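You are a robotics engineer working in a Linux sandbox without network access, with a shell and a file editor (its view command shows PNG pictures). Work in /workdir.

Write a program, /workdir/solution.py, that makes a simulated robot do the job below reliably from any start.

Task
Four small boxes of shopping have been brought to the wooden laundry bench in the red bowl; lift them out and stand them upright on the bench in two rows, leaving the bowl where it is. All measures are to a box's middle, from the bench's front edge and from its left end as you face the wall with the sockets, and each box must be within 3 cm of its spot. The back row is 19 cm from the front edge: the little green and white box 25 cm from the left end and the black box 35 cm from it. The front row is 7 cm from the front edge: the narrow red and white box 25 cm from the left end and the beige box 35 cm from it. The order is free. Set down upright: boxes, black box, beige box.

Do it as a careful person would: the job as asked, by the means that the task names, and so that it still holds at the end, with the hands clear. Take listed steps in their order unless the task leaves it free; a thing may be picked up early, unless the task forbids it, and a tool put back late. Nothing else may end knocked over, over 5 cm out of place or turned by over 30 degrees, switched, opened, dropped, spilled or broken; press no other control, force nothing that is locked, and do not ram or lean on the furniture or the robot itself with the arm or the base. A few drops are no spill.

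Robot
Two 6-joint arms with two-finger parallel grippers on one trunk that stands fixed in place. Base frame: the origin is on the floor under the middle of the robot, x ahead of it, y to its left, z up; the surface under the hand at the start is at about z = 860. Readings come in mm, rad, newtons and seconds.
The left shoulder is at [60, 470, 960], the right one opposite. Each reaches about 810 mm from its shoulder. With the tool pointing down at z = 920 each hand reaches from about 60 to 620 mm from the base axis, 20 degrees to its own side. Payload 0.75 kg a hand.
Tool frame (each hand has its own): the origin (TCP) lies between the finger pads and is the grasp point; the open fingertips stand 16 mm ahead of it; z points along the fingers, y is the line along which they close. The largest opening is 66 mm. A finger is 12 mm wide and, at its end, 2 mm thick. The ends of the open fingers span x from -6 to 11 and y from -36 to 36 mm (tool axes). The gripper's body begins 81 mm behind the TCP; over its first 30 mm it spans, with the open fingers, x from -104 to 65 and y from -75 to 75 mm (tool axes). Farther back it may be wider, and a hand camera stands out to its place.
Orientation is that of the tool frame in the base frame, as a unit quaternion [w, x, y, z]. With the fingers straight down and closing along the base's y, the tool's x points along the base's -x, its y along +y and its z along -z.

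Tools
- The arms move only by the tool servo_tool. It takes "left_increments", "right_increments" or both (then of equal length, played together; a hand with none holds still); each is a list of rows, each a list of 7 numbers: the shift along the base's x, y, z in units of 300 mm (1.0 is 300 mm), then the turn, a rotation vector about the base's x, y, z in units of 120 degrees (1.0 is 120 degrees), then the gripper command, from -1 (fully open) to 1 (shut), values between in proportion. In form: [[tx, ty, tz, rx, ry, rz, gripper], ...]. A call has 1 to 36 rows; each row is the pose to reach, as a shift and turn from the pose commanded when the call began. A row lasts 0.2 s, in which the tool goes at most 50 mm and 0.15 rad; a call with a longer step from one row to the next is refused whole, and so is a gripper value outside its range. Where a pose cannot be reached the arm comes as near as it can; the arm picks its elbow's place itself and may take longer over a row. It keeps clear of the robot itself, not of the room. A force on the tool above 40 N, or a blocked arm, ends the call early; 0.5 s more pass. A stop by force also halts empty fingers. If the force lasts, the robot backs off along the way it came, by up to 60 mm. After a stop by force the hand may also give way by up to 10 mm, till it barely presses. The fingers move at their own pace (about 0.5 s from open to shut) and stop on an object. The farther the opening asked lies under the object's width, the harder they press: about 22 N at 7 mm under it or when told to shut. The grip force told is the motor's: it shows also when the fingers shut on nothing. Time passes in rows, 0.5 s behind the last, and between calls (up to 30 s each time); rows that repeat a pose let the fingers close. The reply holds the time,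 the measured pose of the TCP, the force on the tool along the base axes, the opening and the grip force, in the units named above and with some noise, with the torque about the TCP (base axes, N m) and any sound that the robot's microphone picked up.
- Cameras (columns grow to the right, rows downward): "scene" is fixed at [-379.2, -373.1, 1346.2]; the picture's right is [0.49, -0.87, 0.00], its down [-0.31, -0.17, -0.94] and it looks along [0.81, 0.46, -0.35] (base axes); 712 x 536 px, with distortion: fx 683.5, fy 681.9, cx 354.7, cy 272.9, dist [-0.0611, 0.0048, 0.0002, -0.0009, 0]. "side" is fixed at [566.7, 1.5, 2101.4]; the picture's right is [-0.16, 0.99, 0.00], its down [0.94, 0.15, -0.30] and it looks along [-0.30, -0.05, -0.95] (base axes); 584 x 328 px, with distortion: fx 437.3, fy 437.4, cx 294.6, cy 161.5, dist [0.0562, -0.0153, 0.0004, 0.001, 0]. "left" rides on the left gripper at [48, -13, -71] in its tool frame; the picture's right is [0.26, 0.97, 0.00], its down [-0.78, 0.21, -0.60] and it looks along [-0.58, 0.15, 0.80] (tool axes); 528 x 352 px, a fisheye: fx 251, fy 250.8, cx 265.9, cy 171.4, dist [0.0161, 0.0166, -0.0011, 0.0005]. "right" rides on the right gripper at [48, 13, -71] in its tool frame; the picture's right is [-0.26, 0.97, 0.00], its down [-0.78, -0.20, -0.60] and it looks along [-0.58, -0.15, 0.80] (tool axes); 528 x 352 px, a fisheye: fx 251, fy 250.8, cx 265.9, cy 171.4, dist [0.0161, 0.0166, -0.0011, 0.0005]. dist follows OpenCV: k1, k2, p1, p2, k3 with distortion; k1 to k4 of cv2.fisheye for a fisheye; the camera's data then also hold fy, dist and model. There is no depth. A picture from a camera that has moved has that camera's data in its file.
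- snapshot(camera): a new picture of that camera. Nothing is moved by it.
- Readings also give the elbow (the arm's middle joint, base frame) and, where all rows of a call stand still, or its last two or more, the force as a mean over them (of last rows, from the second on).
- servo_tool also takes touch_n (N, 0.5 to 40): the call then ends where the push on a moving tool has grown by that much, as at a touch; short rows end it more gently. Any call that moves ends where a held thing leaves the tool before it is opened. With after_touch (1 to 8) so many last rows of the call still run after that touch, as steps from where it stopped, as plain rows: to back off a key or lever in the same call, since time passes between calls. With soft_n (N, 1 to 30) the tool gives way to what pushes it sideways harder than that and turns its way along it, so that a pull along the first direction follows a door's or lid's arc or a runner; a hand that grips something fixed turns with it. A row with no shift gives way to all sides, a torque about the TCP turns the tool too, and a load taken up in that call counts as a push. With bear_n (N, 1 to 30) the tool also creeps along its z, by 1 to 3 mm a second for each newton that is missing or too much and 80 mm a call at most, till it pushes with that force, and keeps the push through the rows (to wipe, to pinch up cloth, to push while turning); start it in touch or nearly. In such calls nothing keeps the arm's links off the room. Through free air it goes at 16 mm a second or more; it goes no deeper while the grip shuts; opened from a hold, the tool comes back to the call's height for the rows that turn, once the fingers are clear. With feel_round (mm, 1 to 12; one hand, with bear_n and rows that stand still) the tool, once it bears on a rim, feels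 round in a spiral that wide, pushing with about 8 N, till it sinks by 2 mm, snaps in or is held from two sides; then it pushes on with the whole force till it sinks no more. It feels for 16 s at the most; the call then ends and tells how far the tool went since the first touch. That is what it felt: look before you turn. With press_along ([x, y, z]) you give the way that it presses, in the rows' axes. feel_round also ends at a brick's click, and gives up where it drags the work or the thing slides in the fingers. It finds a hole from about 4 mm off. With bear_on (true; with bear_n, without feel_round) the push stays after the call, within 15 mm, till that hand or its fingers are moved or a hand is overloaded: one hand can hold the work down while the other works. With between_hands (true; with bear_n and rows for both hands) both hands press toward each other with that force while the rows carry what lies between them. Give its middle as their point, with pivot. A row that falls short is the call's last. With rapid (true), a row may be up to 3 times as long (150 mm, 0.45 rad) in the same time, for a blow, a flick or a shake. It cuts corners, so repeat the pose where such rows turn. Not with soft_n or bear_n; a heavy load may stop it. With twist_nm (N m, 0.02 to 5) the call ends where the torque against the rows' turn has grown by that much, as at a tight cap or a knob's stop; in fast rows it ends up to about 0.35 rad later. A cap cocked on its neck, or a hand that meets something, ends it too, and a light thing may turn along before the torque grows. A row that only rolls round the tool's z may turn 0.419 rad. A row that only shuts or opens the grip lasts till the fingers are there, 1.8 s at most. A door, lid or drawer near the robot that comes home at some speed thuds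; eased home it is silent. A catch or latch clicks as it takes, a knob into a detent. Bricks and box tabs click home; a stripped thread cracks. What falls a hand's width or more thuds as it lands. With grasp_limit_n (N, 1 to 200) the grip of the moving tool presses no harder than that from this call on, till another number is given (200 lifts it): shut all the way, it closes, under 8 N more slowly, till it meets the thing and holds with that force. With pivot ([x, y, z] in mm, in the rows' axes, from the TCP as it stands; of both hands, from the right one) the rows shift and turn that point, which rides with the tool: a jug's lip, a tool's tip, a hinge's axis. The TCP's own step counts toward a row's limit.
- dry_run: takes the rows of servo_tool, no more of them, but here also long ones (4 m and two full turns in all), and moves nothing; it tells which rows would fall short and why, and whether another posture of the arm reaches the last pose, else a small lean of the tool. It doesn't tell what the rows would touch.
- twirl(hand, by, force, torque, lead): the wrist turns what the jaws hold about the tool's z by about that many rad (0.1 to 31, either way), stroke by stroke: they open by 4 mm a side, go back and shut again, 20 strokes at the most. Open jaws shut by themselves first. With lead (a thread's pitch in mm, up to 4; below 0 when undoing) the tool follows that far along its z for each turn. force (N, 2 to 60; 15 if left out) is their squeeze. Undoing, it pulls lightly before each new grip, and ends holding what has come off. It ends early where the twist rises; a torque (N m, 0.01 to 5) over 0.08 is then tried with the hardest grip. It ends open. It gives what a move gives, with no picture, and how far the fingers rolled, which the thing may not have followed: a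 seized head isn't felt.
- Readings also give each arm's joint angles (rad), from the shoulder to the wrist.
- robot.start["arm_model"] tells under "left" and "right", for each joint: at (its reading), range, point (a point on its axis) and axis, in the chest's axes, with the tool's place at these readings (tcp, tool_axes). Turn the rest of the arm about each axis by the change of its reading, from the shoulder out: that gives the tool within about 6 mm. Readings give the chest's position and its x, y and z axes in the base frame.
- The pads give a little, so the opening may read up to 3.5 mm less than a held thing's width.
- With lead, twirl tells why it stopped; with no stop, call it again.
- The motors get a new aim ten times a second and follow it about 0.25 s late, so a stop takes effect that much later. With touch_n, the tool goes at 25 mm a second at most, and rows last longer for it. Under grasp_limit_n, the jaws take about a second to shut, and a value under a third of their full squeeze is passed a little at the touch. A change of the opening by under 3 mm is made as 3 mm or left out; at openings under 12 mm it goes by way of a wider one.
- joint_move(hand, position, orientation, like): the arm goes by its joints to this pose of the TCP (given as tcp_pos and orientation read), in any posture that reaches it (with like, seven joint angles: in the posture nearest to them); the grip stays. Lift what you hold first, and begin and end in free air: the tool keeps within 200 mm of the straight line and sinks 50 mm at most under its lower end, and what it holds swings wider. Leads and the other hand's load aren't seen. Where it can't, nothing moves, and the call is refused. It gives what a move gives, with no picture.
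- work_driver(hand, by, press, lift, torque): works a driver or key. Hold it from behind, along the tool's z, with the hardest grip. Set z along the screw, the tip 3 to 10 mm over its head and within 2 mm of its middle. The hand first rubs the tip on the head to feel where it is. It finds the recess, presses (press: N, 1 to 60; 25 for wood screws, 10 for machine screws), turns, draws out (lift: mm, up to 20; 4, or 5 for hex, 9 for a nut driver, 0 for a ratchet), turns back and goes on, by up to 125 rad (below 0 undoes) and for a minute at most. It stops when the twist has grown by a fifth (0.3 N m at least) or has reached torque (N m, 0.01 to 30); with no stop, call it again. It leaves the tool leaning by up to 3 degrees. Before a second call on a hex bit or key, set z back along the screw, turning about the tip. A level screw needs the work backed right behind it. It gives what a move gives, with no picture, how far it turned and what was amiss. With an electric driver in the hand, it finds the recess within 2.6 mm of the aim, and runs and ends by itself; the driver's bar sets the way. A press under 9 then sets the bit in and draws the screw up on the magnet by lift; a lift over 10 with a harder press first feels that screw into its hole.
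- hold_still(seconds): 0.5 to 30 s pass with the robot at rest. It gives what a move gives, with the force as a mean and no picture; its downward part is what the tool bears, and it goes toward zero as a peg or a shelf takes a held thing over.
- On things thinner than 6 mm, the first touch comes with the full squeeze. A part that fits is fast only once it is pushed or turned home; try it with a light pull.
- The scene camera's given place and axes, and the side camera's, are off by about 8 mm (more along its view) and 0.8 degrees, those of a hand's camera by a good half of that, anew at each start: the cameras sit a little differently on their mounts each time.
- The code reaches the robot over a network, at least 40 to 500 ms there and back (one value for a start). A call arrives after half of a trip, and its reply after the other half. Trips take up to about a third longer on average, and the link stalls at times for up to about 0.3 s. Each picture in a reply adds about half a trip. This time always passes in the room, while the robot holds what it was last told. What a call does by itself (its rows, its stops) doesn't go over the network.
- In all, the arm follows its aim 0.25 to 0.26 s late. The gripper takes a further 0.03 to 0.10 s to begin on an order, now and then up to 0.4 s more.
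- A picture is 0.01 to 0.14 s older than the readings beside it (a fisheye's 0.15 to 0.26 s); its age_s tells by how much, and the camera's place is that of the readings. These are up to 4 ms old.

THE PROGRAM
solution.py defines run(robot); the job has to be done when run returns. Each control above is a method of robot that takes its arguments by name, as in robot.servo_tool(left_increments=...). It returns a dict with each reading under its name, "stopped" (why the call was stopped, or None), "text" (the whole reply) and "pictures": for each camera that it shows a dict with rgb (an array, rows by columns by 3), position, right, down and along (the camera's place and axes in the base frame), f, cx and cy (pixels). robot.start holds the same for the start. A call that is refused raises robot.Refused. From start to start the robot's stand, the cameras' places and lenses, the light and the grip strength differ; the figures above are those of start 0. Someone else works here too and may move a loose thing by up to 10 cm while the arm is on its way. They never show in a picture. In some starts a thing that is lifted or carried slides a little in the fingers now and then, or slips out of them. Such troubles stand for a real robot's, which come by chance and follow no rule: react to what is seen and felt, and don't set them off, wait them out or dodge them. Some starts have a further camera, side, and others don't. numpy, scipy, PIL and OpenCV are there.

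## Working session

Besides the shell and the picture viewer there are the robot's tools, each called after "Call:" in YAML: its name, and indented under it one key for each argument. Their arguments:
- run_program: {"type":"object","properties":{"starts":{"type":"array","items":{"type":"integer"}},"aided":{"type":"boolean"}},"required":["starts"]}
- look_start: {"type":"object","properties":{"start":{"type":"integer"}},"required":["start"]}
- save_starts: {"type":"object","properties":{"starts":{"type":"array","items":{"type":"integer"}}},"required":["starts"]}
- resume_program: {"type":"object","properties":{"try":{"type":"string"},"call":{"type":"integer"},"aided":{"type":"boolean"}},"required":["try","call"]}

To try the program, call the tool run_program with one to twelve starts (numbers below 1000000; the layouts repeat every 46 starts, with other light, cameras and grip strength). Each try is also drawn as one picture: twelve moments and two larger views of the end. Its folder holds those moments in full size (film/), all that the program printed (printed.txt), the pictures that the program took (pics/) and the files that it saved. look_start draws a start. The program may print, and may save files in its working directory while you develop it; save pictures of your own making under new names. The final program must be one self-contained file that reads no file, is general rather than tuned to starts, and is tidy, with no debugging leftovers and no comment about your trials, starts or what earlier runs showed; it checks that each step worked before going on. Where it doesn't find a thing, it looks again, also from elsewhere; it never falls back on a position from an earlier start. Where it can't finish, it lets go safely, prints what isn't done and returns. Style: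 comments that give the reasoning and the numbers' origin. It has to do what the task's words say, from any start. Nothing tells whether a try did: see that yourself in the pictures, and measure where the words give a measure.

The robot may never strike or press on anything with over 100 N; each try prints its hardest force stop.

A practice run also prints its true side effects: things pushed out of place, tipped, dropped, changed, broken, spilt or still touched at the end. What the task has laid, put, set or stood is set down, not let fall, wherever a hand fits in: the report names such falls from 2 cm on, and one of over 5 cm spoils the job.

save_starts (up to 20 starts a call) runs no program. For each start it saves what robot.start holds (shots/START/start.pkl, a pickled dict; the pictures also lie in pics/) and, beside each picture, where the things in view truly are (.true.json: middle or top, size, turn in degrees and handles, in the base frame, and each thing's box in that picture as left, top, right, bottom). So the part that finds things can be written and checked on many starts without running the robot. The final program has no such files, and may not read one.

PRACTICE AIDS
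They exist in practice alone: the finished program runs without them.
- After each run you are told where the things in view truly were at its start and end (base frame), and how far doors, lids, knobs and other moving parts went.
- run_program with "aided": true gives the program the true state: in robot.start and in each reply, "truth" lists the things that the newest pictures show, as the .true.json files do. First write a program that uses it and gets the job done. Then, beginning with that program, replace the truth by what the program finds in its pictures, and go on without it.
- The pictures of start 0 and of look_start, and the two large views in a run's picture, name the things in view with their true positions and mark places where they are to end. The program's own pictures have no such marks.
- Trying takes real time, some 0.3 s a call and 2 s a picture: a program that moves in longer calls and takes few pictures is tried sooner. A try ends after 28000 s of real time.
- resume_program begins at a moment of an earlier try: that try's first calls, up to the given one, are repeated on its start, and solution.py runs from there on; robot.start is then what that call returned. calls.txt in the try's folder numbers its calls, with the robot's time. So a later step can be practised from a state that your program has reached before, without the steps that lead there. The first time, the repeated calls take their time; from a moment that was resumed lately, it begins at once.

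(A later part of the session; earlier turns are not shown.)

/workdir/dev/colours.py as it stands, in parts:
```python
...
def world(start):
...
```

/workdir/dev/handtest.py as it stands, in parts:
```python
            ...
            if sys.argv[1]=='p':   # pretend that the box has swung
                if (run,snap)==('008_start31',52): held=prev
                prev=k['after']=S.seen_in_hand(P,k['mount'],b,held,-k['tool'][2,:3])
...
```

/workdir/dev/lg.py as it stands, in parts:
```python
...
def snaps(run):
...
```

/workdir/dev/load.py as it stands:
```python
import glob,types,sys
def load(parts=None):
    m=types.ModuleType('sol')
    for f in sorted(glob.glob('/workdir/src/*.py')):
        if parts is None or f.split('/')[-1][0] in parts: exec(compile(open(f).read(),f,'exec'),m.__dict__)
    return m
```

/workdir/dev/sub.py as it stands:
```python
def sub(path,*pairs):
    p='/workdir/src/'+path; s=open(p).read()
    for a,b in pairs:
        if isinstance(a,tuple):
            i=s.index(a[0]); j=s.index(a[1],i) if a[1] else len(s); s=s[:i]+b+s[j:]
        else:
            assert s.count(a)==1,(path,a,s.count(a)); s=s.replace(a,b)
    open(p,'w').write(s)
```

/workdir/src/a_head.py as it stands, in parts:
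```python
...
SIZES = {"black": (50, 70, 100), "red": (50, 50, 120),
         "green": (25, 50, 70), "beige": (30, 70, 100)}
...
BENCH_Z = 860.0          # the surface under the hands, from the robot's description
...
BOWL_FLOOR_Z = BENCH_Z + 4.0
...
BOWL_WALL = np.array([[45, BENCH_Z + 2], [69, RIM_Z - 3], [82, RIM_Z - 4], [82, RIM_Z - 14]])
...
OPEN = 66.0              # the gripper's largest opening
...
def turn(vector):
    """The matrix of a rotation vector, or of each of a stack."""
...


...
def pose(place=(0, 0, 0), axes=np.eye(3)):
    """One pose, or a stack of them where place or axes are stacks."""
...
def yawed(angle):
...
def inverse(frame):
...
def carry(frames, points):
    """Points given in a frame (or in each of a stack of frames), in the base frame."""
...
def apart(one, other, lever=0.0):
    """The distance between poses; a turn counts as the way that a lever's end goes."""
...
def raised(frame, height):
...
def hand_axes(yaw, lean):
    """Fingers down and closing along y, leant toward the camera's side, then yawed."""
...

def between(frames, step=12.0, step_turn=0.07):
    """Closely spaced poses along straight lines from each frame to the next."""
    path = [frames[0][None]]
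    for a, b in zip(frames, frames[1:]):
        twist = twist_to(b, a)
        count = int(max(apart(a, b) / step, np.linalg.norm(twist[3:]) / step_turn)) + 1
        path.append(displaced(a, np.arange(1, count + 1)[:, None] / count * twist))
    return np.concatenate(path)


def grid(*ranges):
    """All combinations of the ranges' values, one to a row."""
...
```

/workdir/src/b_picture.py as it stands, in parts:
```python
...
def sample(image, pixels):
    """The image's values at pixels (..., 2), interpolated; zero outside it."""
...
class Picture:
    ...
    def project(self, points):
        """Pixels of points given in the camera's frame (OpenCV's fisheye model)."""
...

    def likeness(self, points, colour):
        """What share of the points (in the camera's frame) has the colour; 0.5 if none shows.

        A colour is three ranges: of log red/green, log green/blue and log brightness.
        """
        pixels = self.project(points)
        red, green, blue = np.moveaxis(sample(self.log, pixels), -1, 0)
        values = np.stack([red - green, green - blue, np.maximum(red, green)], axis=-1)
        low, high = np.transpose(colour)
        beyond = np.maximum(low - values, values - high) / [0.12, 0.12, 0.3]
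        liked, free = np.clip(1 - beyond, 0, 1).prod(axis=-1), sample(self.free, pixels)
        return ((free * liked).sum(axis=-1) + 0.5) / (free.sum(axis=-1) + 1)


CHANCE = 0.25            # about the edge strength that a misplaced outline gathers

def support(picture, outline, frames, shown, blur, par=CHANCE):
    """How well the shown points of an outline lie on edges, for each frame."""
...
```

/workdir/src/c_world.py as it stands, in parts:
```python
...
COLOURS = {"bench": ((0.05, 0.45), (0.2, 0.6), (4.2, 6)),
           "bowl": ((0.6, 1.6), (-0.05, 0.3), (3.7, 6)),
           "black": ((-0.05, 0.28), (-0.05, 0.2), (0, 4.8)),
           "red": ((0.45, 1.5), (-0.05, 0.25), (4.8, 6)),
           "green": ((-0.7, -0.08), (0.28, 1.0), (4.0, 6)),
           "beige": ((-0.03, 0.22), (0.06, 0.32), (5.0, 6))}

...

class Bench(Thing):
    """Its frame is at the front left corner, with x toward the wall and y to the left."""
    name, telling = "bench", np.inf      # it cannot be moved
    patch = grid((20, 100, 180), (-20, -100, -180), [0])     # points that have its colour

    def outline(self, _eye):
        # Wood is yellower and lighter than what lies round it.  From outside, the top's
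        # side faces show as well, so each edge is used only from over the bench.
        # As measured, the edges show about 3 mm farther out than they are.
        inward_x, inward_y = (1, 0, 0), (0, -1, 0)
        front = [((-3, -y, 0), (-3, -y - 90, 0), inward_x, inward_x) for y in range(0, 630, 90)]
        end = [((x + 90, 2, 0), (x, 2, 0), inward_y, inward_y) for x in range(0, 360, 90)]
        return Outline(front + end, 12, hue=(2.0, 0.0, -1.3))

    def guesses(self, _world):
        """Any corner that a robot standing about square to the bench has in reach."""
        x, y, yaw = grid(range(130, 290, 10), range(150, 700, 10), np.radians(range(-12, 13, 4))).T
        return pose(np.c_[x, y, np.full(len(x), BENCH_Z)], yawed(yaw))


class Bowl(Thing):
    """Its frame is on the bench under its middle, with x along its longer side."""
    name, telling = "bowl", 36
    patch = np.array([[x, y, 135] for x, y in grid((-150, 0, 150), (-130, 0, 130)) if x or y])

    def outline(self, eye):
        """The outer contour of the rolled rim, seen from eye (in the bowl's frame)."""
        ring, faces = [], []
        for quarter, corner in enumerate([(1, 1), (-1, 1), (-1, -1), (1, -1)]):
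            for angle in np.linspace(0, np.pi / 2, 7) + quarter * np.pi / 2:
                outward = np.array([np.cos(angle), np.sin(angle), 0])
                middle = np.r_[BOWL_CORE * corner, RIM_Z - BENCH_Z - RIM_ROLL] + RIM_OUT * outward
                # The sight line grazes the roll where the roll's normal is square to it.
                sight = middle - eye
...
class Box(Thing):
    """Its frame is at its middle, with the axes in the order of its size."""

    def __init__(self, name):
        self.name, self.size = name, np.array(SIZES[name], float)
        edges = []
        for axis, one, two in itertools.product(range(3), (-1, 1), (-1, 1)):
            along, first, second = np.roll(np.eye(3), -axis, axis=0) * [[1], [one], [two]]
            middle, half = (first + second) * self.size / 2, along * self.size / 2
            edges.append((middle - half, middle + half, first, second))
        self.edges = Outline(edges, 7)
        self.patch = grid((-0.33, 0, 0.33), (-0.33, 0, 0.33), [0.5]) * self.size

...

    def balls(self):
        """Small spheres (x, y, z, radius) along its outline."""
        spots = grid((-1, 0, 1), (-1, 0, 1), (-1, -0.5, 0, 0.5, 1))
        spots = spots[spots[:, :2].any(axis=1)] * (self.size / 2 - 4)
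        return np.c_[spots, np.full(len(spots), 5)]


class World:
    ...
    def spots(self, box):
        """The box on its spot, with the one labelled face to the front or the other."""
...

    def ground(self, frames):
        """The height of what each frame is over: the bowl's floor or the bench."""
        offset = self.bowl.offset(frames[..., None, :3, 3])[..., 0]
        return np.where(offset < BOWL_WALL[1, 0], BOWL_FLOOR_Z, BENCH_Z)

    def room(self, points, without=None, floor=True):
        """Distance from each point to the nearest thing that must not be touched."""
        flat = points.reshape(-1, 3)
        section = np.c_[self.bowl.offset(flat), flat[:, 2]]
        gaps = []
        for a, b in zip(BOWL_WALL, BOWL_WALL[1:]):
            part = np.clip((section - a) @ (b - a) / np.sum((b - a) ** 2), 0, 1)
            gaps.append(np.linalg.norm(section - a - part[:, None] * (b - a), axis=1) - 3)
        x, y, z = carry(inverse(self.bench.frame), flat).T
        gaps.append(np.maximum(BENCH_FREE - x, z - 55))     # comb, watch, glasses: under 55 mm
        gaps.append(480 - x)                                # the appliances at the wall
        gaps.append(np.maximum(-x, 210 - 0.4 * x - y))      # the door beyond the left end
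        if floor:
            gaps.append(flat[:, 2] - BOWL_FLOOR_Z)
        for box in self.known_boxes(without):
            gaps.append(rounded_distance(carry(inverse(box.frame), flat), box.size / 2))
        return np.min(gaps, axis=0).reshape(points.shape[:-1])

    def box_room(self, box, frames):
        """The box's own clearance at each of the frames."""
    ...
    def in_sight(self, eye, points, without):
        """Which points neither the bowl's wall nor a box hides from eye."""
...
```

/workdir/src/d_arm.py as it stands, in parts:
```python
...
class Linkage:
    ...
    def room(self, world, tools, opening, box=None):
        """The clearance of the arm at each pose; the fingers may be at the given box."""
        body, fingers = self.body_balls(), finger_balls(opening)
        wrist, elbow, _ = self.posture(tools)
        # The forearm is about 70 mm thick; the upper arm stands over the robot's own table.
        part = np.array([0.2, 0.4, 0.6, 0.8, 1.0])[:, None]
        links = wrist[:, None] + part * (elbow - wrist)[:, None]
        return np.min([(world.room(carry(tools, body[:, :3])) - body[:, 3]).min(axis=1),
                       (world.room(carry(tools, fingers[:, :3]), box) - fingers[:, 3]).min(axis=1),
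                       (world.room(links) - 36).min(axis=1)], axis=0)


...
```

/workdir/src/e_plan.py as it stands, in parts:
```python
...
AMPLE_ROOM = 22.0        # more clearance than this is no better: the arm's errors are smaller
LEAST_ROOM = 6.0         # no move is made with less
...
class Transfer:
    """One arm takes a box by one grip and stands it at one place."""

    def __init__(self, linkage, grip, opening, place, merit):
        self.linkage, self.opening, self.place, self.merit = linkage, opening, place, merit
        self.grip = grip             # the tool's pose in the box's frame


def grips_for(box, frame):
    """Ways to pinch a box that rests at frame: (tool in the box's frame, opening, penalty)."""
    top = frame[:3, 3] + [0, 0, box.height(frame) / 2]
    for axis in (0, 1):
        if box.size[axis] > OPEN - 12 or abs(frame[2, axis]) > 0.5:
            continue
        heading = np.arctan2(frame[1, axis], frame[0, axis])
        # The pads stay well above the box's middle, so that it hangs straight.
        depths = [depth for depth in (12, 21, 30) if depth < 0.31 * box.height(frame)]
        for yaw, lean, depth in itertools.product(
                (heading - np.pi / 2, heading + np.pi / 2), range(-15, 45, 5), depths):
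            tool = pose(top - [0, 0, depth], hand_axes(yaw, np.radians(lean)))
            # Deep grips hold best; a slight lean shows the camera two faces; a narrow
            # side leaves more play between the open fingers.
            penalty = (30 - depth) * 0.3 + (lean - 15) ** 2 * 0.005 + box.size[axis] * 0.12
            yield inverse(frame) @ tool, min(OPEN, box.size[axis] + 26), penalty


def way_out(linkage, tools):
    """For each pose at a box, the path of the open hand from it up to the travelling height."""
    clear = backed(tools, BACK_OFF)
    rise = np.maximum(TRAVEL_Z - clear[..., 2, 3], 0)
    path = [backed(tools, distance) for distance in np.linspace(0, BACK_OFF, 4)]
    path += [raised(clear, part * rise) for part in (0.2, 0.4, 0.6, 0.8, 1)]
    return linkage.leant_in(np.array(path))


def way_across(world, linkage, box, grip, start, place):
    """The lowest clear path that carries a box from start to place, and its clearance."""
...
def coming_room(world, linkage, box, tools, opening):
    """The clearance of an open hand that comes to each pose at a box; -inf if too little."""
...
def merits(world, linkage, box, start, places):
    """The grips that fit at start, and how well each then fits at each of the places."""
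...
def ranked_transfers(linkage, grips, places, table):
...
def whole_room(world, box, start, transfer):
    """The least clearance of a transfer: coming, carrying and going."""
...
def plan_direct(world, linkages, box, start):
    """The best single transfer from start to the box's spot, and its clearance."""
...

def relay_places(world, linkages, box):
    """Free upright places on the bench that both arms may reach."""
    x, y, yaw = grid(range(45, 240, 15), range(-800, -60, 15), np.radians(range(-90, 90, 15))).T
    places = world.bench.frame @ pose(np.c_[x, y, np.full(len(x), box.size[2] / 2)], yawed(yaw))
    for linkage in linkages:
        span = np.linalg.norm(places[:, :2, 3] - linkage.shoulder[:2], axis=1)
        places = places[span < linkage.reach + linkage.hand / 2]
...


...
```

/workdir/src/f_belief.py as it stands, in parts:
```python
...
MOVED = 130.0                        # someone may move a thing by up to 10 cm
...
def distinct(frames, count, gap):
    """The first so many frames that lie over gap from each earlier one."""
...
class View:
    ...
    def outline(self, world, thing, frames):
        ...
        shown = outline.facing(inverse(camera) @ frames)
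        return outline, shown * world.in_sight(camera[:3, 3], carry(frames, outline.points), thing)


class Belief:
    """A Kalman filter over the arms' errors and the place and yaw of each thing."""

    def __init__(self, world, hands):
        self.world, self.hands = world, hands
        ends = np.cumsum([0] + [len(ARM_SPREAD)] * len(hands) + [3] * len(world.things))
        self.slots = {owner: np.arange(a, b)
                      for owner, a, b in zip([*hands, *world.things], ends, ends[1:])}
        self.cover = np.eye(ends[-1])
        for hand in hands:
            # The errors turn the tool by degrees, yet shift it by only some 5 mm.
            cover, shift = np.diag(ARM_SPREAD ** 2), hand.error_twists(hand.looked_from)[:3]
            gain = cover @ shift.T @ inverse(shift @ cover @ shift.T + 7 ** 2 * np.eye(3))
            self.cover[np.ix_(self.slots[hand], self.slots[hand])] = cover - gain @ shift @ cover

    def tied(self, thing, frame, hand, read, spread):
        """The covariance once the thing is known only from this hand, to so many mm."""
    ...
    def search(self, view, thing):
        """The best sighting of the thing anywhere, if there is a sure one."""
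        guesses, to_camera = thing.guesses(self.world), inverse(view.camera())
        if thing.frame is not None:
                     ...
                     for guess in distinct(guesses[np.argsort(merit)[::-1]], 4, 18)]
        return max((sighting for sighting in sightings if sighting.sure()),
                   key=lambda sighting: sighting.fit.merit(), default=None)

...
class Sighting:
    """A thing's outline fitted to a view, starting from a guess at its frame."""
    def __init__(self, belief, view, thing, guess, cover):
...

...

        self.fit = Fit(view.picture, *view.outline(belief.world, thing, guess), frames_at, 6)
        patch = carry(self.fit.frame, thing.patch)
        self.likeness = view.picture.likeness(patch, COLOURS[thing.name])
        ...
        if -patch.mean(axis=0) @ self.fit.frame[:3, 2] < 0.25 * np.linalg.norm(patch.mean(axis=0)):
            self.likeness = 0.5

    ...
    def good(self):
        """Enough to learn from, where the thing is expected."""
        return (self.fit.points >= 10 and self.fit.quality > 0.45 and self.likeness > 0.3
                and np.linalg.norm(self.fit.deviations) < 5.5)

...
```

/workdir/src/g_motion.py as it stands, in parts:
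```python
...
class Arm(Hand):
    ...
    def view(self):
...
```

```bash
cd /workdir; cat dev/faces.py; cat dev/plantest.py; cat dev/sheet.py
```

```text
import sys
sys.path.insert(0,'/workdir/dev')
from load import *
from lg import *
S=load('abcde')
best={}
for run in sys.argv[1:]:
    L=read(run)
    for i,e in enumerate(L[:-1]):
        if e[0]=='snapshot' and L[i+1][:2]==('note','look'):
            k=L[i+1][2]; P=None
            for n in k['seen']:
                if n not in S.SIZES: continue
                F=S.inverse(k['camera'])@k['frames'][n]; sz=np.array(S.SIZES[n]); eye=S.inverse(F)[:3,3]
                sg=np.sign(eye[0]); d=eye-[sg*sz[0]/2,0,0]; q=abs(d[0])/np.linalg.norm(d)**2
                if P is None:
                    p=dict(list(e[2]['pictures'].values())[0]); p['rgb']=cv2.imdecode(p['png'],1); P=S.Picture(p); S.mask_fingers(P,S.inverse(k['mount']),60)
                z,y=np.meshgrid(np.linspace(.5,-.5,int(sz[2]*1.5)),np.linspace(-.5,.5,int(sz[1]*1.5)),indexing='ij')
                px=P.project(S.carry(F,np.c_[np.full(z.size,sg*.5),sg*y.ravel(),z.ravel()]*sz))
                if S.sample(P.free,px).mean()<.97: continue
                if q>best.get((n,run),(0,))[0]: best[n,run]=(q,S.sample(p['rgb'],px).reshape(*z.shape,3))
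ims=[]
for key in sorted(best):
    im=np.zeros((185,110,3),np.uint8); f=best[key][1]; im[:f.shape[0],:f.shape[1]]=f[...,::-1]; ims.append(im)
cv2.imwrite('view/a.png',np.hstack(ims))
import sys,pickle,time
sys.path.insert(0,'/workdir/dev')
from load import *
import numpy as np
S=load('abcde')
np.set_printoptions(precision=0,suppress=True,linewidth=200)
st=pickle.load(open('shots/0/start.pkl','rb'))
L=[S.Linkage(h,st) for h in('left','right')]
def desc(T):
    y=T[:3,1]; yaw=np.degrees(np.arctan2(-y[0],y[1])); lean=np.degrees(np.arcsin(-T[2,0]))
    return f'{T[:3,3]} yaw {yaw:.0f} lean {lean:.0f}'
for d in (0,50,100):
    w=S.World(); w.bench.frame=S.pose((201,330+d,860)); w.bowl.frame=S.pose((360,-250+d,860)); B={b.name:b for b in w.boxes}
    for n,(x,y) in dict(red=(315,-160),green=(405,-160),black=(405,-250),beige=(315,-250)).items():
        b=B[n]; b.frame=S.pose((x,y+d,864+b.size[2]/2))
    print('d',d)
    for n in sys.argv[1].split(','):
        b=B[n]
        for k in range(3):
            t=time.time(); tr=S.plan(w,L,b)
            if tr is None: print('  ',n,'NONE'); b.frame=w.spots(b)[0]; break
            print('  ',n,tr.linkage.side,'room %.1f'%S.whole_room(w,b,b.frame,tr),desc(b.frame@tr.grip),'->',desc(tr.place@tr.grip),'op',tr.opening,'%.1fs'%(time.time()-t))
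            b.frame=tr.place
            if np.linalg.norm(b.frame[:3,3]-w.spots(b)[0][:3,3])<1: break
import sys, cv2, numpy as np
def sheet(files,out,cols,scale=1.0,labels=None):
    ims=[cv2.imread(f) if isinstance(f,str) else f for f in files]
    ims=[cv2.resize(i,None,fx=scale,fy=scale,interpolation=cv2.INTER_AREA if scale<1 else cv2.INTER_CUBIC) for i in ims if i is not None]
    h=max(i.shape[0] for i in ims); w=max(i.shape[1] for i in ims)
    rows=(len(ims)+cols-1)//cols
    S=np.zeros((rows*h,cols*w,3),np.uint8)
    for k,i in enumerate(ims):
        i=i.copy()
        if labels: cv2.putText(i,str(labels[k]),(5,18),0,0.6,(0,255,255),2)
        S[(k//cols)*h:(k//cols)*h+i.shape[0],(k%cols)*w:(k%cols)*w+i.shape[1]]=i
    cv2.imwrite(out,S)
```

```bash
cd /workdir; python3 dev/faces.py 009_start{37,38,39,40}; python3 - <<'E'
import sys
sys.path.insert(0,'dev')
from lg import *
for run in ('009_start42','008_start31'):
    last=None
    for k,s in enumerate(snaps(run)):
        for t in s['truth'] or []:
            if 'box' in t['name'] and t['tilt']>20 and (last is None or np.abs(np.subtract(t['centre'],last)).max()>3): print(run,k,t); last=t['centre']
E
```

```text
009_start42 20 {'name': 'laces box', 'centre': [375.0, 153.0, 885.0], 'size': [50.0, 50.0, 120.0], 'yaw': -78.0, 'tilt': 90, 'foot_top_z': [860.0, 910.0]}
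009_start42 48 {'name': 'laces box', 'centre': [457.0, 178.0, 885.0], 'size': [50.0, 50.0, 120.0], 'yaw': -74.0, 'tilt': 90, 'foot_top_z': [860.0, 910.0]}
009_start42 49 {'name': 'laces box', 'centre': [460.0, 184.0, 885.0], 'size': [50.0, 50.0, 120.0], 'yaw': -78.0, 'tilt': 90, 'foot_top_z': [860.0, 910.0]}
008_start31 51 {'name': 'floss box', 'centre': [255.0, 85.0, 1020.0], 'size': [50.0, 25.0, 70.0], 'yaw': 177.0, 'tilt': 42, 'foot_top_z': [977.0, 1063.0]}
008_start31 52 {'name': 'floss box', 'centre': [388.0, 183.0, 902.0], 'size': [50.0, 25.0, 70.0], 'yaw': 90.0, 'tilt': 48, 'foot_top_z': [860.0, 944.0]}
008_start31 53 {'name': 'floss box', 'centre': [388.0, 209.0, 885.0], 'size': [50.0, 25.0, 70.0], 'yaw': 138.0, 'tilt': 90, 'foot_top_z': [860.0, 910.0]}
```

View /workdir/view/a.png

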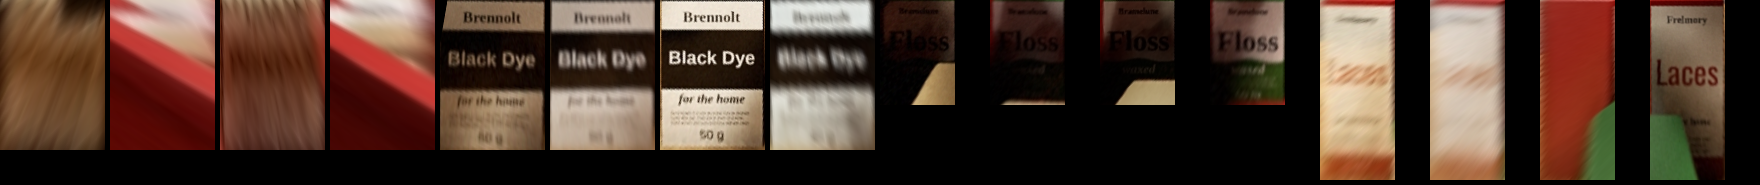

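```bash
cd /workdir; sed -i "s/for n in k\['seen'\]:/for n in k['seen'] if 'check_rows' in k['where'] or 'set_down' in k['where'] else []:/" dev/faces.py; python3 dev/faces.py 009_start{37,38,39,40}; cp view/a.png view/b.png; python3 dev/show.py 008_start31 p 53-56 0.9; python3 - <<'E'
import cv2,numpy as np
a=cv2.imread('/workdir/view/a.png');b=cv2.imread('/workdir/view/b.png')
o=np.zeros((a.shape[0]+b.shape[0],max(a.shape[1],b.shape[1]),3),np.uint8);o[:b.shape[0],:b.shape[1]]=b;o[b.shape[0]:,:a.shape[1]]=a;cv2.imwrite('/workdir/view/a.png',o)
E
```

```text
(no output)
```

View /workdir/view/a.png

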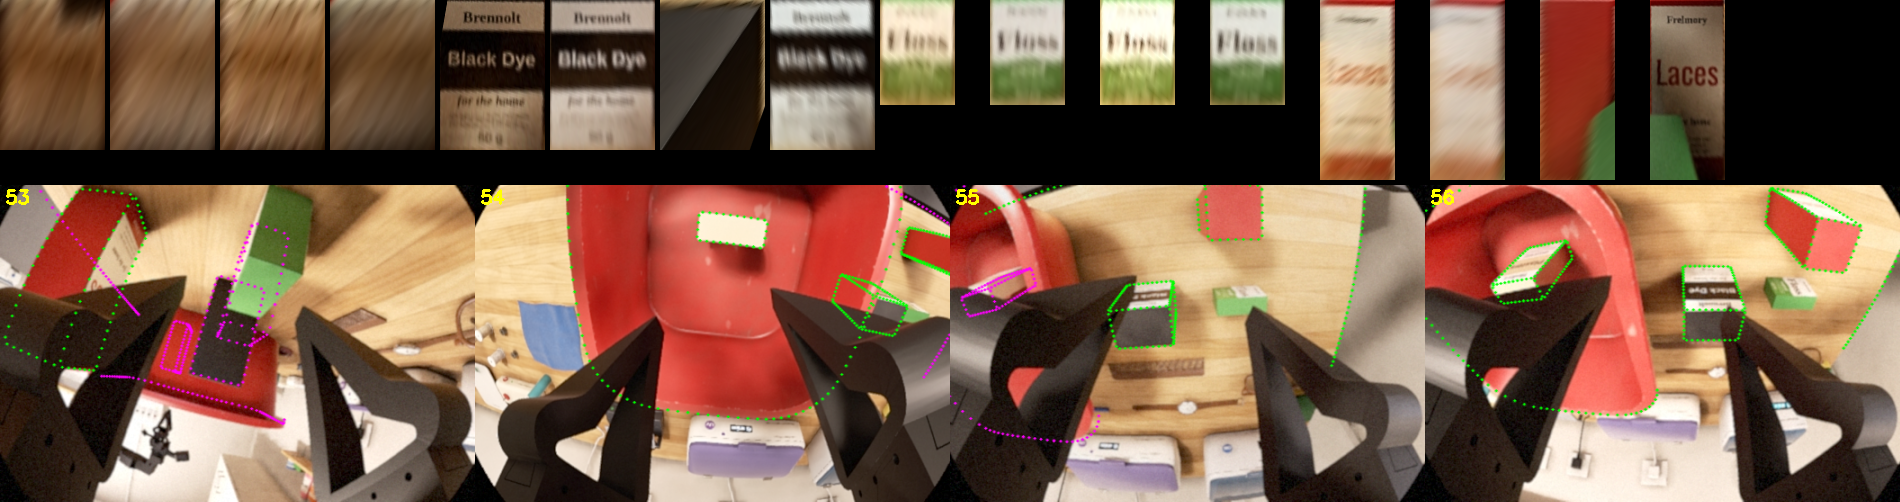

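```bash
cd /workdir; rm -rf src_old1; cp -r src src_old3; cat > /tmp/e1.py <<'E'
import sys; sys.path.insert(0,'/workdir/dev')
from sub import sub
sub('a_head.py',
('''def between(frames, step=12.0''','''def squared(frame, direction):
    """The frame turned about its origin, the shortest way, till an axis lies along direction."""
    parts = np.asarray(direction) @ frame[:3, :3]
    axis = np.argmax(np.abs(parts))
    spin = Rotation.align_vectors(direction, frame[:3, axis] * np.sign(parts[axis]))[0]
    return pose(frame[:3, 3], spin.as_matrix() @ frame[:3, :3])


def between(frames, step=12.0'''))
sub('b_picture.py',
(('    def likeness(self, points, colour):','CHANCE = '),'''    def likeness(self, points, colours):
        """What share of the points (in the camera's frame) has one of the colours; 0.5 if none shows.

        A colour is three ranges: of log red/green, log green/blue and log brightness.
        """
        pixels = self.project(points)
        red, green, blue = np.moveaxis(sample(self.log, pixels), -1, 0)
        values = np.stack([red - green, green - blue, np.maximum(red, green)], axis=-1)[..., None, :]
        low, high = np.moveaxis(colours, -1, 0)
        beyond = np.maximum(low - values, values - high) / [0.12, 0.12, 0.3]
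        liked, free = np.clip(1 - beyond, 0, 1).prod(axis=-1).max(axis=-1), sample(self.free, pixels)
        return ((free * liked).sum(axis=-1) + 0.5) / (free.sum(axis=-1) + 1)


'''))
sub('c_world.py',
(('           "beige": ((-0.03','class Bench'),'''           "beige": ((-0.03, 0.22), (0.06, 0.32), (5.0, 6)),
           "label": ((-0.08, 0.22), (-0.05, 0.25), (4.9, 6))}
# Where each label has its dark band, in parts of the box's height from its middle.
BANDS = {"black": 0.22, "red": -0.45, "green": -0.3, "beige": 0.24}

# A box rests upright, or lies on one of its labelled faces or on one of its sides.
UPRIGHT = np.eye(3)[None]
LYING = turn(np.pi / 2 * np.array([[0, 1, 0], [1, 0, 0], [0, -1, 0], [-1, 0, 0]]))


class Thing:
    frame = None         # None while it is not known where the thing is
    doubted = False      # a picture did not show it at its frame, so it has to be found anew
    shown = 0            # from so many sides it has been seen there

    telling = 24         # so many points of its outline have to show to raise a doubt

    def __str__(self):
        return f"the {self.name}" + " box" * (self.name in SIZES)

    def wanted(self):
        return self.frame is None or self.doubted

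    def colours(self, _frame):
        """Points on the thing, and the colours that they may have."""
        return self.patch, [COLOURS[self.name]]


'''),
('''        return pose(np.c_[x, y, np.full(len(x), BENCH_Z)], yawed(yaw))


class Bowl''','''        yield pose(np.c_[x, y, np.full(len(x), BENCH_Z)], yawed(yaw))


class Bowl'''),
('''        return pose(np.c_[x, y, np.full(len(x), BENCH_Z)], yawed(yaw))

    def offset''','''        yield pose(np.c_[x, y, np.full(len(x), BENCH_Z)], yawed(yaw))

    def offset'''),
('''    """Its frame is at its middle, with the axes in the order of its size."""
''','''    """Its frame is at its middle, with the axes in the order of its size and z to its top."""
    # Nine points that make a square grid when seen along any axis.
    patch = np.array([[x, y, (x + y + 1) % 3 - 1] for x, y in grid((-1, 0, 1), (-1, 0, 1))]) / 3
    top_votes = 0.0      # how strongly the label has borne out which end is the top
'''),
(('        self.patch = grid((-0.33','    def balls'),'''
    def outline(self, _eye):
        return self.edges

    def colours(self, frame):
        up = frame[2, :3].round()
        labels = [COLOURS["label"]] * bool(up[0])
        return np.where(up, up / 2, self.patch) * self.size, [COLOURS[self.name], *labels]

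    def guesses(self, world):
        """Places on the bowl's floor and on the bench round it, for each way of resting."""
        x, y = grid(range(10, 340, 6), range(-900, 0, 6)).T
        places = carry(world.bench.frame, np.c_[x, y, np.zeros(len(x))])
        offset = world.bowl.offset(places)
        places[offset < 45, 2] = BOWL_FLOOR_Z
        places = places[(offset < 40) | (offset > 70)]
        for attitude in (*UPRIGHT, *LYING[:2]):
            frames = pose(places[:, None], yawed(np.radians(range(-90, 90, 15))) @ attitude)
            yield raised(frames.reshape(-1, 4, 4), self.height(attitude) / 2)

    def height(self, frames):
        """Its extent in the vertical."""
        return np.abs(frames[..., 2, :3]) @ self.size

    def upright(self):
        return self.frame[2, 2] > 0.9

'''),
(('    def ground(self, frames):','        flat = points'),'''    def ground(self, points):
        """The height of what each point is over: the bowl's floor or the bench."""
        return np.where(self.bowl.offset(points) < BOWL_WALL[1, 0], BOWL_FLOOR_Z, BENCH_Z)

    def settled(self, box, frame):
        """The box at rest on its lowest face, straight under the frame."""
        rest = squared(frame, [0, 0, 1])
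        rest[2, 3] = self.ground(rest[None, :3, 3])[0] + box.height(rest) / 2
        return rest

    def room(self, points, without=None, floor=True):
        """Distance from each point to the nearest thing that must not be touched."""
'''))
sub('d_arm.py',
('''        return np.min([(world.room(carry(tools, body[:, :3])) - body[:, 3]).min(axis=1),
                       (world.room(carry(tools, fingers[:, :3]), box) - fingers[:, 3]).min(axis=1),
''','''        tips = carry(tools, fingers[:, :3])
        # Heights are known best, and a fingertip that brushes the bench does no harm.
        over_ground = 3 * (tips[..., 2] - fingers[:, 3] - world.ground(tools[:, None, :3, 3]))
        return np.min([(world.room(carry(tools, body[:, :3])) - body[:, 3]).min(axis=1),
                       (world.room(tips, box, floor=False) - fingers[:, 3]).min(axis=1),
                       over_ground.min(axis=1),
'''))
sub('e_plan.py',
('''"""One arm takes a box by one grip and stands it at one place."""''','''"""One arm takes a box by one grip and sets it down at one place."""'''),
(('    top = frame[:3, 3] + [0, 0, box.height','def way_out'),'''    height = box.height(frame)
    top = frame[:3, 3] + [0, 0, height / 2]
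    if abs(frame[2, 2]) > 0.5:
        # The pads stay well above the box's middle, so that it hangs straight.
        depths = [depth for depth in (12, 21, 30) if depth < 0.31 * height]
    else:
        # A lying box is taken a little toward its top end, the fingertips clear of the ground.
        top += 0.15 * box.size[2] * frame[:3, 2]
        depths = [min(0.42 * height, height - 20)]
    # To give a box a quarter turn, the hand leans one way to take it and the other to leave it.
    leans = range(-15, 45, 5) if frame[2, 2] > 0.5 else range(-60, 65, 5)
    for axis in (0, 1):
        if box.size[axis] > OPEN - 12 or abs(frame[2, axis]) > 0.5:
            continue
        heading = np.arctan2(frame[1, axis], frame[0, axis])
        for yaw, lean, depth in itertools.product(heading + np.radians([-90, 90]), leans, depths):
            tool = pose(top - [0, 0, depth], hand_axes(yaw, np.radians(lean)))
            # Deep grips hold best; a slight lean shows the camera two faces; a narrow
            # side leaves more play between the open fingers.
            penalty = (30 - depth) * 0.3 + (lean - 15) ** 2 * 0.005 + box.size[axis] * 0.12
            yield inverse(frame) @ tool, min(OPEN, box.size[axis] + 26), penalty


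'''),
(('def relay_places',''),'''def free_places(world, linkages, box, attitudes, step):
    """Free places on the bench that the arms may reach, every so many mm and degrees."""
    x, y, yaw = grid(range(45, 240, step), range(-800, -60, step), range(-180, 180, step)).T
    frames = pose(np.c_[x, y, 0 * x], yawed(np.radians(yaw)) @ attitudes[:, None]).reshape(-1, 4, 4)
    frames = frames[frames[:, 0, 3] - np.abs(frames[:, 0, :3]) @ box.size / 2 > 10]     # no overhang
    places = raised(world.bench.frame @ frames, box.height(frames) / 2)
    for linkage in linkages:
        span = np.linalg.norm(places[:, :2, 3] - linkage.shoulder[:2], axis=1)
        places = places[span < linkage.reach + linkage.hand / 2]
    places = places[world.bowl.offset(places[:, :3, 3]) > 100]
    return places[world.box_room(box, places) > AMPLE_ROOM]


def plan_by_way_of(world, linkages, box, places, onward):
    """The best transfer to one of the places, given the merit of going on from each."""
    start, best = box.frame, (None, -np.inf)
    for linkage in linkages:
        grips, table = merits(world, linkage, box, start, places)
        table = np.minimum(table, onward) + 0.2 * np.maximum(table, onward)
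        tried = []
        for transfer in ranked_transfers(linkage, grips, places, table):
            if best[1] > AMPLE_ROOM - 1 or len(tried) >= 10:
                break
            if sum(apart(transfer.place, other) < 20 for other in tried) >= 2:
                continue
            tried.append(transfer.place)
            room = whole_room(world, box, start, transfer)
            box.frame = transfer.place
            if room > best[1] + 1 and box.upright():
                room = min(room, plan_direct(world, linkages, box, transfer.place)[1])
            box.frame = start
            if room > best[1] + 1:
                best = transfer, room
    return best


def plan_relay(world, linkages, box):
    """The best transfer that stands the box where it can go on to its spot."""
    places = free_places(world, linkages, box, UPRIGHT, 15)
    # A transfer fits as well backward, so the second one is rated from the spot.
    onward = np.vstack([merits(world, linkage, box, spot, places)[1]
                        for linkage in linkages for spot in world.spots(box)])
    return plan_by_way_of(world, linkages, box, places, onward.max(axis=0, initial=-np.inf))


def plan_laying(world, linkages, box):
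    """The best transfer that lays a fallen box where a hand has the room to stand it up."""
    places, onward = [], []
    for attitude in LYING:
        places.append(free_places(world, linkages, box, attitude[None], 30))
        # That hand leans by 45 degrees over the box's top end.
        rooms = [coming_room(world, linkage, box, places[-1] @ grip, opening)
                 for grip, opening, _ in grips_for(box, pose(axes=attitude))
                 if abs(grip[2, 2] + np.sqrt(0.5)) < 0.01 for linkage in linkages]
        onward.append(np.max([np.full(len(places[-1]), -np.inf), *rooms], axis=0))
    return plan_by_way_of(world, linkages, box, np.concatenate(places), np.concatenate(onward))


def plan_landing(world, linkage, box, grip, start, place):
    """Where to set down a box that has swung in the fingers: at place, near it, or lying."""
    places = np.concatenate([place[None], free_places(world, [linkage], box, UPRIGHT, 15),
                             free_places(world, [linkage], box, LYING, 30)])
    costs = np.sqrt(apart(places, place, 60)) + 5 * (1 - places[:, 2, 2])
    table = coming_room(world, linkage, box, places @ grip, OPEN) - costs
    rated = ((way_across(world, linkage, box, grip, start, places[k])[1], k)
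             for k in np.argsort(-table)[:20] if np.isfinite(table[k]))
    return next((places[k] for room, k in rated if room >= LEAST_ROOM), place)


def plan(world, linkages, box):
    """The next transfer for a box; None if there is no safe one."""
    best = plan_direct(world, linkages, box, box.frame)
    for detour in (plan_relay,) if box.upright() else (plan_relay, plan_laying):
        if best[1] < AMPLE_ROOM - 8:
            other = detour(world, linkages, box)
            # A further grip is worth its own risk only for clearly more room.
            if other[1] > best[1] + 4 or best[1] < LEAST_ROOM:
                best = other
    return best[0] if best[1] >= LEAST_ROOM else None


'''))
sub('f_belief.py',
('''        return outline, shown * world.in_sight(camera[:3, 3], carry(frames, outline.points), thing)
''','''        return outline, shown * world.in_sight(camera[:3, 3], carry(frames, outline.points), thing)

    def label_contrast(self, world, box):
        """How much darker the box's sides are where the label's band belongs than at its mirror image."""
        camera, contrast = self.camera(), 0.0
        eye = (inverse(box.frame) @ camera)[:3, 3]
        for x, y in ((1, 0), (-1, 0), (0, 1), (0, -1)):
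            across, height = grid(np.linspace(-0.3, 0.3, 7), BANDS[box.name] * np.array([1, -1])).T
            points = np.c_[x / 2 + y * across, y / 2 + x * across, height] * box.size
            sight = eye - points.mean(axis=0)
            if sight @ [x, y, 0] > 0.25 * np.linalg.norm(sight):
                points = carry(box.frame, points)
                pixels = self.picture.project(carry(inverse(camera), points))
                shows = sample(self.picture.free, pixels) * world.in_sight(camera[:3, 3], points, box)
                band, mirrored = sample(self.picture.log, pixels).mean(axis=1).reshape(-1, 2).T
                contrast += np.mean((mirrored - band) * shows.reshape(-1, 2).min(axis=1))
        return contrast
'''),
(('''        guesses, to_camera = thing.guesses''','''        return max((sighting'''),'''        to_camera, sightings = inverse(view.camera()), []
        for guesses in thing.guesses(self.world):
            patch, colours = thing.colours(guesses[0])
            if thing.frame is not None:
                guesses = guesses[apart(guesses, thing.frame) < MOVED]
            guesses = guesses[view.picture.likeness(carry(to_camera @ guesses, patch), colours) > 0.7]
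            merit = []
            for first in range(0, len(guesses), 1000):
                some = guesses[first:first + 1000]
                outline, shown = view.outline(self.world, thing, some)
                merit += list(support(view.picture, outline, to_camera @ some, shown, 4))
            for guess in distinct(guesses[np.argsort(merit)[::-1]], 4, 18):
                cover = self.tied(thing, guess, view.hand, view.read, 8)
                sightings.append(Sighting(self, view, thing, guess, cover))
'''),
(('''        patch = carry(self.fit.frame, thing.patch)''','''            self.likeness = 0.5'''),'''        patch, colours = thing.colours(guess)
        self.likeness = view.picture.likeness(carry(self.fit.frame, patch), colours)
        # A top that is seen nearly edge-on shows only gloss, or what lies behind it.
        sight = view.camera()[:3, 3] - carry(guess, patch).mean(axis=0)
        if sight[2] < 0.25 * np.linalg.norm(sight):
'''),
('''        return (self.fit.points >= 10 and self.fit.quality > 0.45 and self.likeness > 0.3
                and np.linalg.norm(self.fit.deviations) < 5.5)''','''        least = 0.45 if self.likeness > 0.3 else 0.6         # gloss may hide the colour
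        return (self.fit.points >= 10 and self.fit.quality > least
                and np.linalg.norm(self.fit.deviations) < 5.5)'''))
E
python3 /tmp/e1.py && python3 dev/plantest.py black,red,green,beige
```

```text
d 0
   black right room 17.8 [ 405. -250.  952.] yaw -90 lean -5 -> [391. -20. 948.] yaw -90 lean -5 op 66.0 0.9s
   red right room 22.0 [ 315. -160.  954.] yaw 90 lean 20 -> [271.  80. 950.] yaw 90 lean 20 op 66.0 0.9s
   green right room 20.6 [ 405. -160.  922.] yaw 90 lean 15 -> [261. -35. 918.] yaw -45 lean 15 op 51.0 10.9s
   green left room 20.6 [261. -35. 918.] yaw -45 lean 15 -> [391.  80. 918.] yaw -90 lean 15 op 51.0 0.6s
   beige right room 21.2 [ 315. -250.  952.] yaw -90 lean 5 -> [271. -20. 948.] yaw -90 lean 5 op 56.0 1.0s
d 50
   black right room 22.0 [ 405. -200.  952.] yaw 90 lean 15 -> [246.  75. 948.] yaw 90 lean 15 op 66.0 29.3s
   black left room 22.0 [246.  75. 930.] yaw -90 lean 15 -> [391.  30. 930.] yaw -90 lean 15 op 66.0 1.1s
   red right room 22.0 [ 315. -110.  972.] yaw 90 lean 35 -> [271. 130. 968.] yaw 90 lean 35 op 66.0 0.8s
   green right room 20.6 [ 405. -110.  922.] yaw 90 lean 15 -> [246.  15. 918.] yaw -45 lean 15 op 51.0 6.1s
   green left room 20.6 [246.  15. 918.] yaw -45 lean 15 -> [391. 130. 918.] yaw -90 lean 15 op 51.0 0.6s
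   beige right room 20.5 [ 315. -200.  952.] yaw -90 lean -5 -> [271.  30. 948.] yaw -90 lean -5 op 56.0 0.9s
d 100
   black right room 20.2 [ 405. -150.  952.] yaw 90 lean 25 -> [246. 125. 948.] yaw 75 lean 25 op 66.0 25.6s
   black left room 22.0 [246. 125. 930.] yaw -105 lean 15 -> [391.  80. 930.] yaw -90 lean 15 op 66.0 1.2s
   red right room 18.3 [315. -60. 972.] yaw 90 lean 40 -> [271. 180. 968.] yaw 90 lean 40 op 66.0 0.9s
   green right room 15.7 [405. -60. 913.] yaw 90 lean 30 -> [246.  65. 909.] yaw -15 lean 30 op 51.0 5.7s
   green left room 21.9 [246.  65. 909.] yaw -15 lean 35 -> [391. 180. 909.] yaw -90 lean 35 op 51.0 0.5s
   beige right room 18.5 [ 315. -150.  952.] yaw -90 lean -10 -> [246.  65. 948.] yaw -90 lean -10 op 56.0 8.0s
   beige left room 22.0 [246.  65. 948.] yaw -90 lean 5 -> [271.  80. 948.] yaw -90 lean 5 op 56.0 0.7s
```

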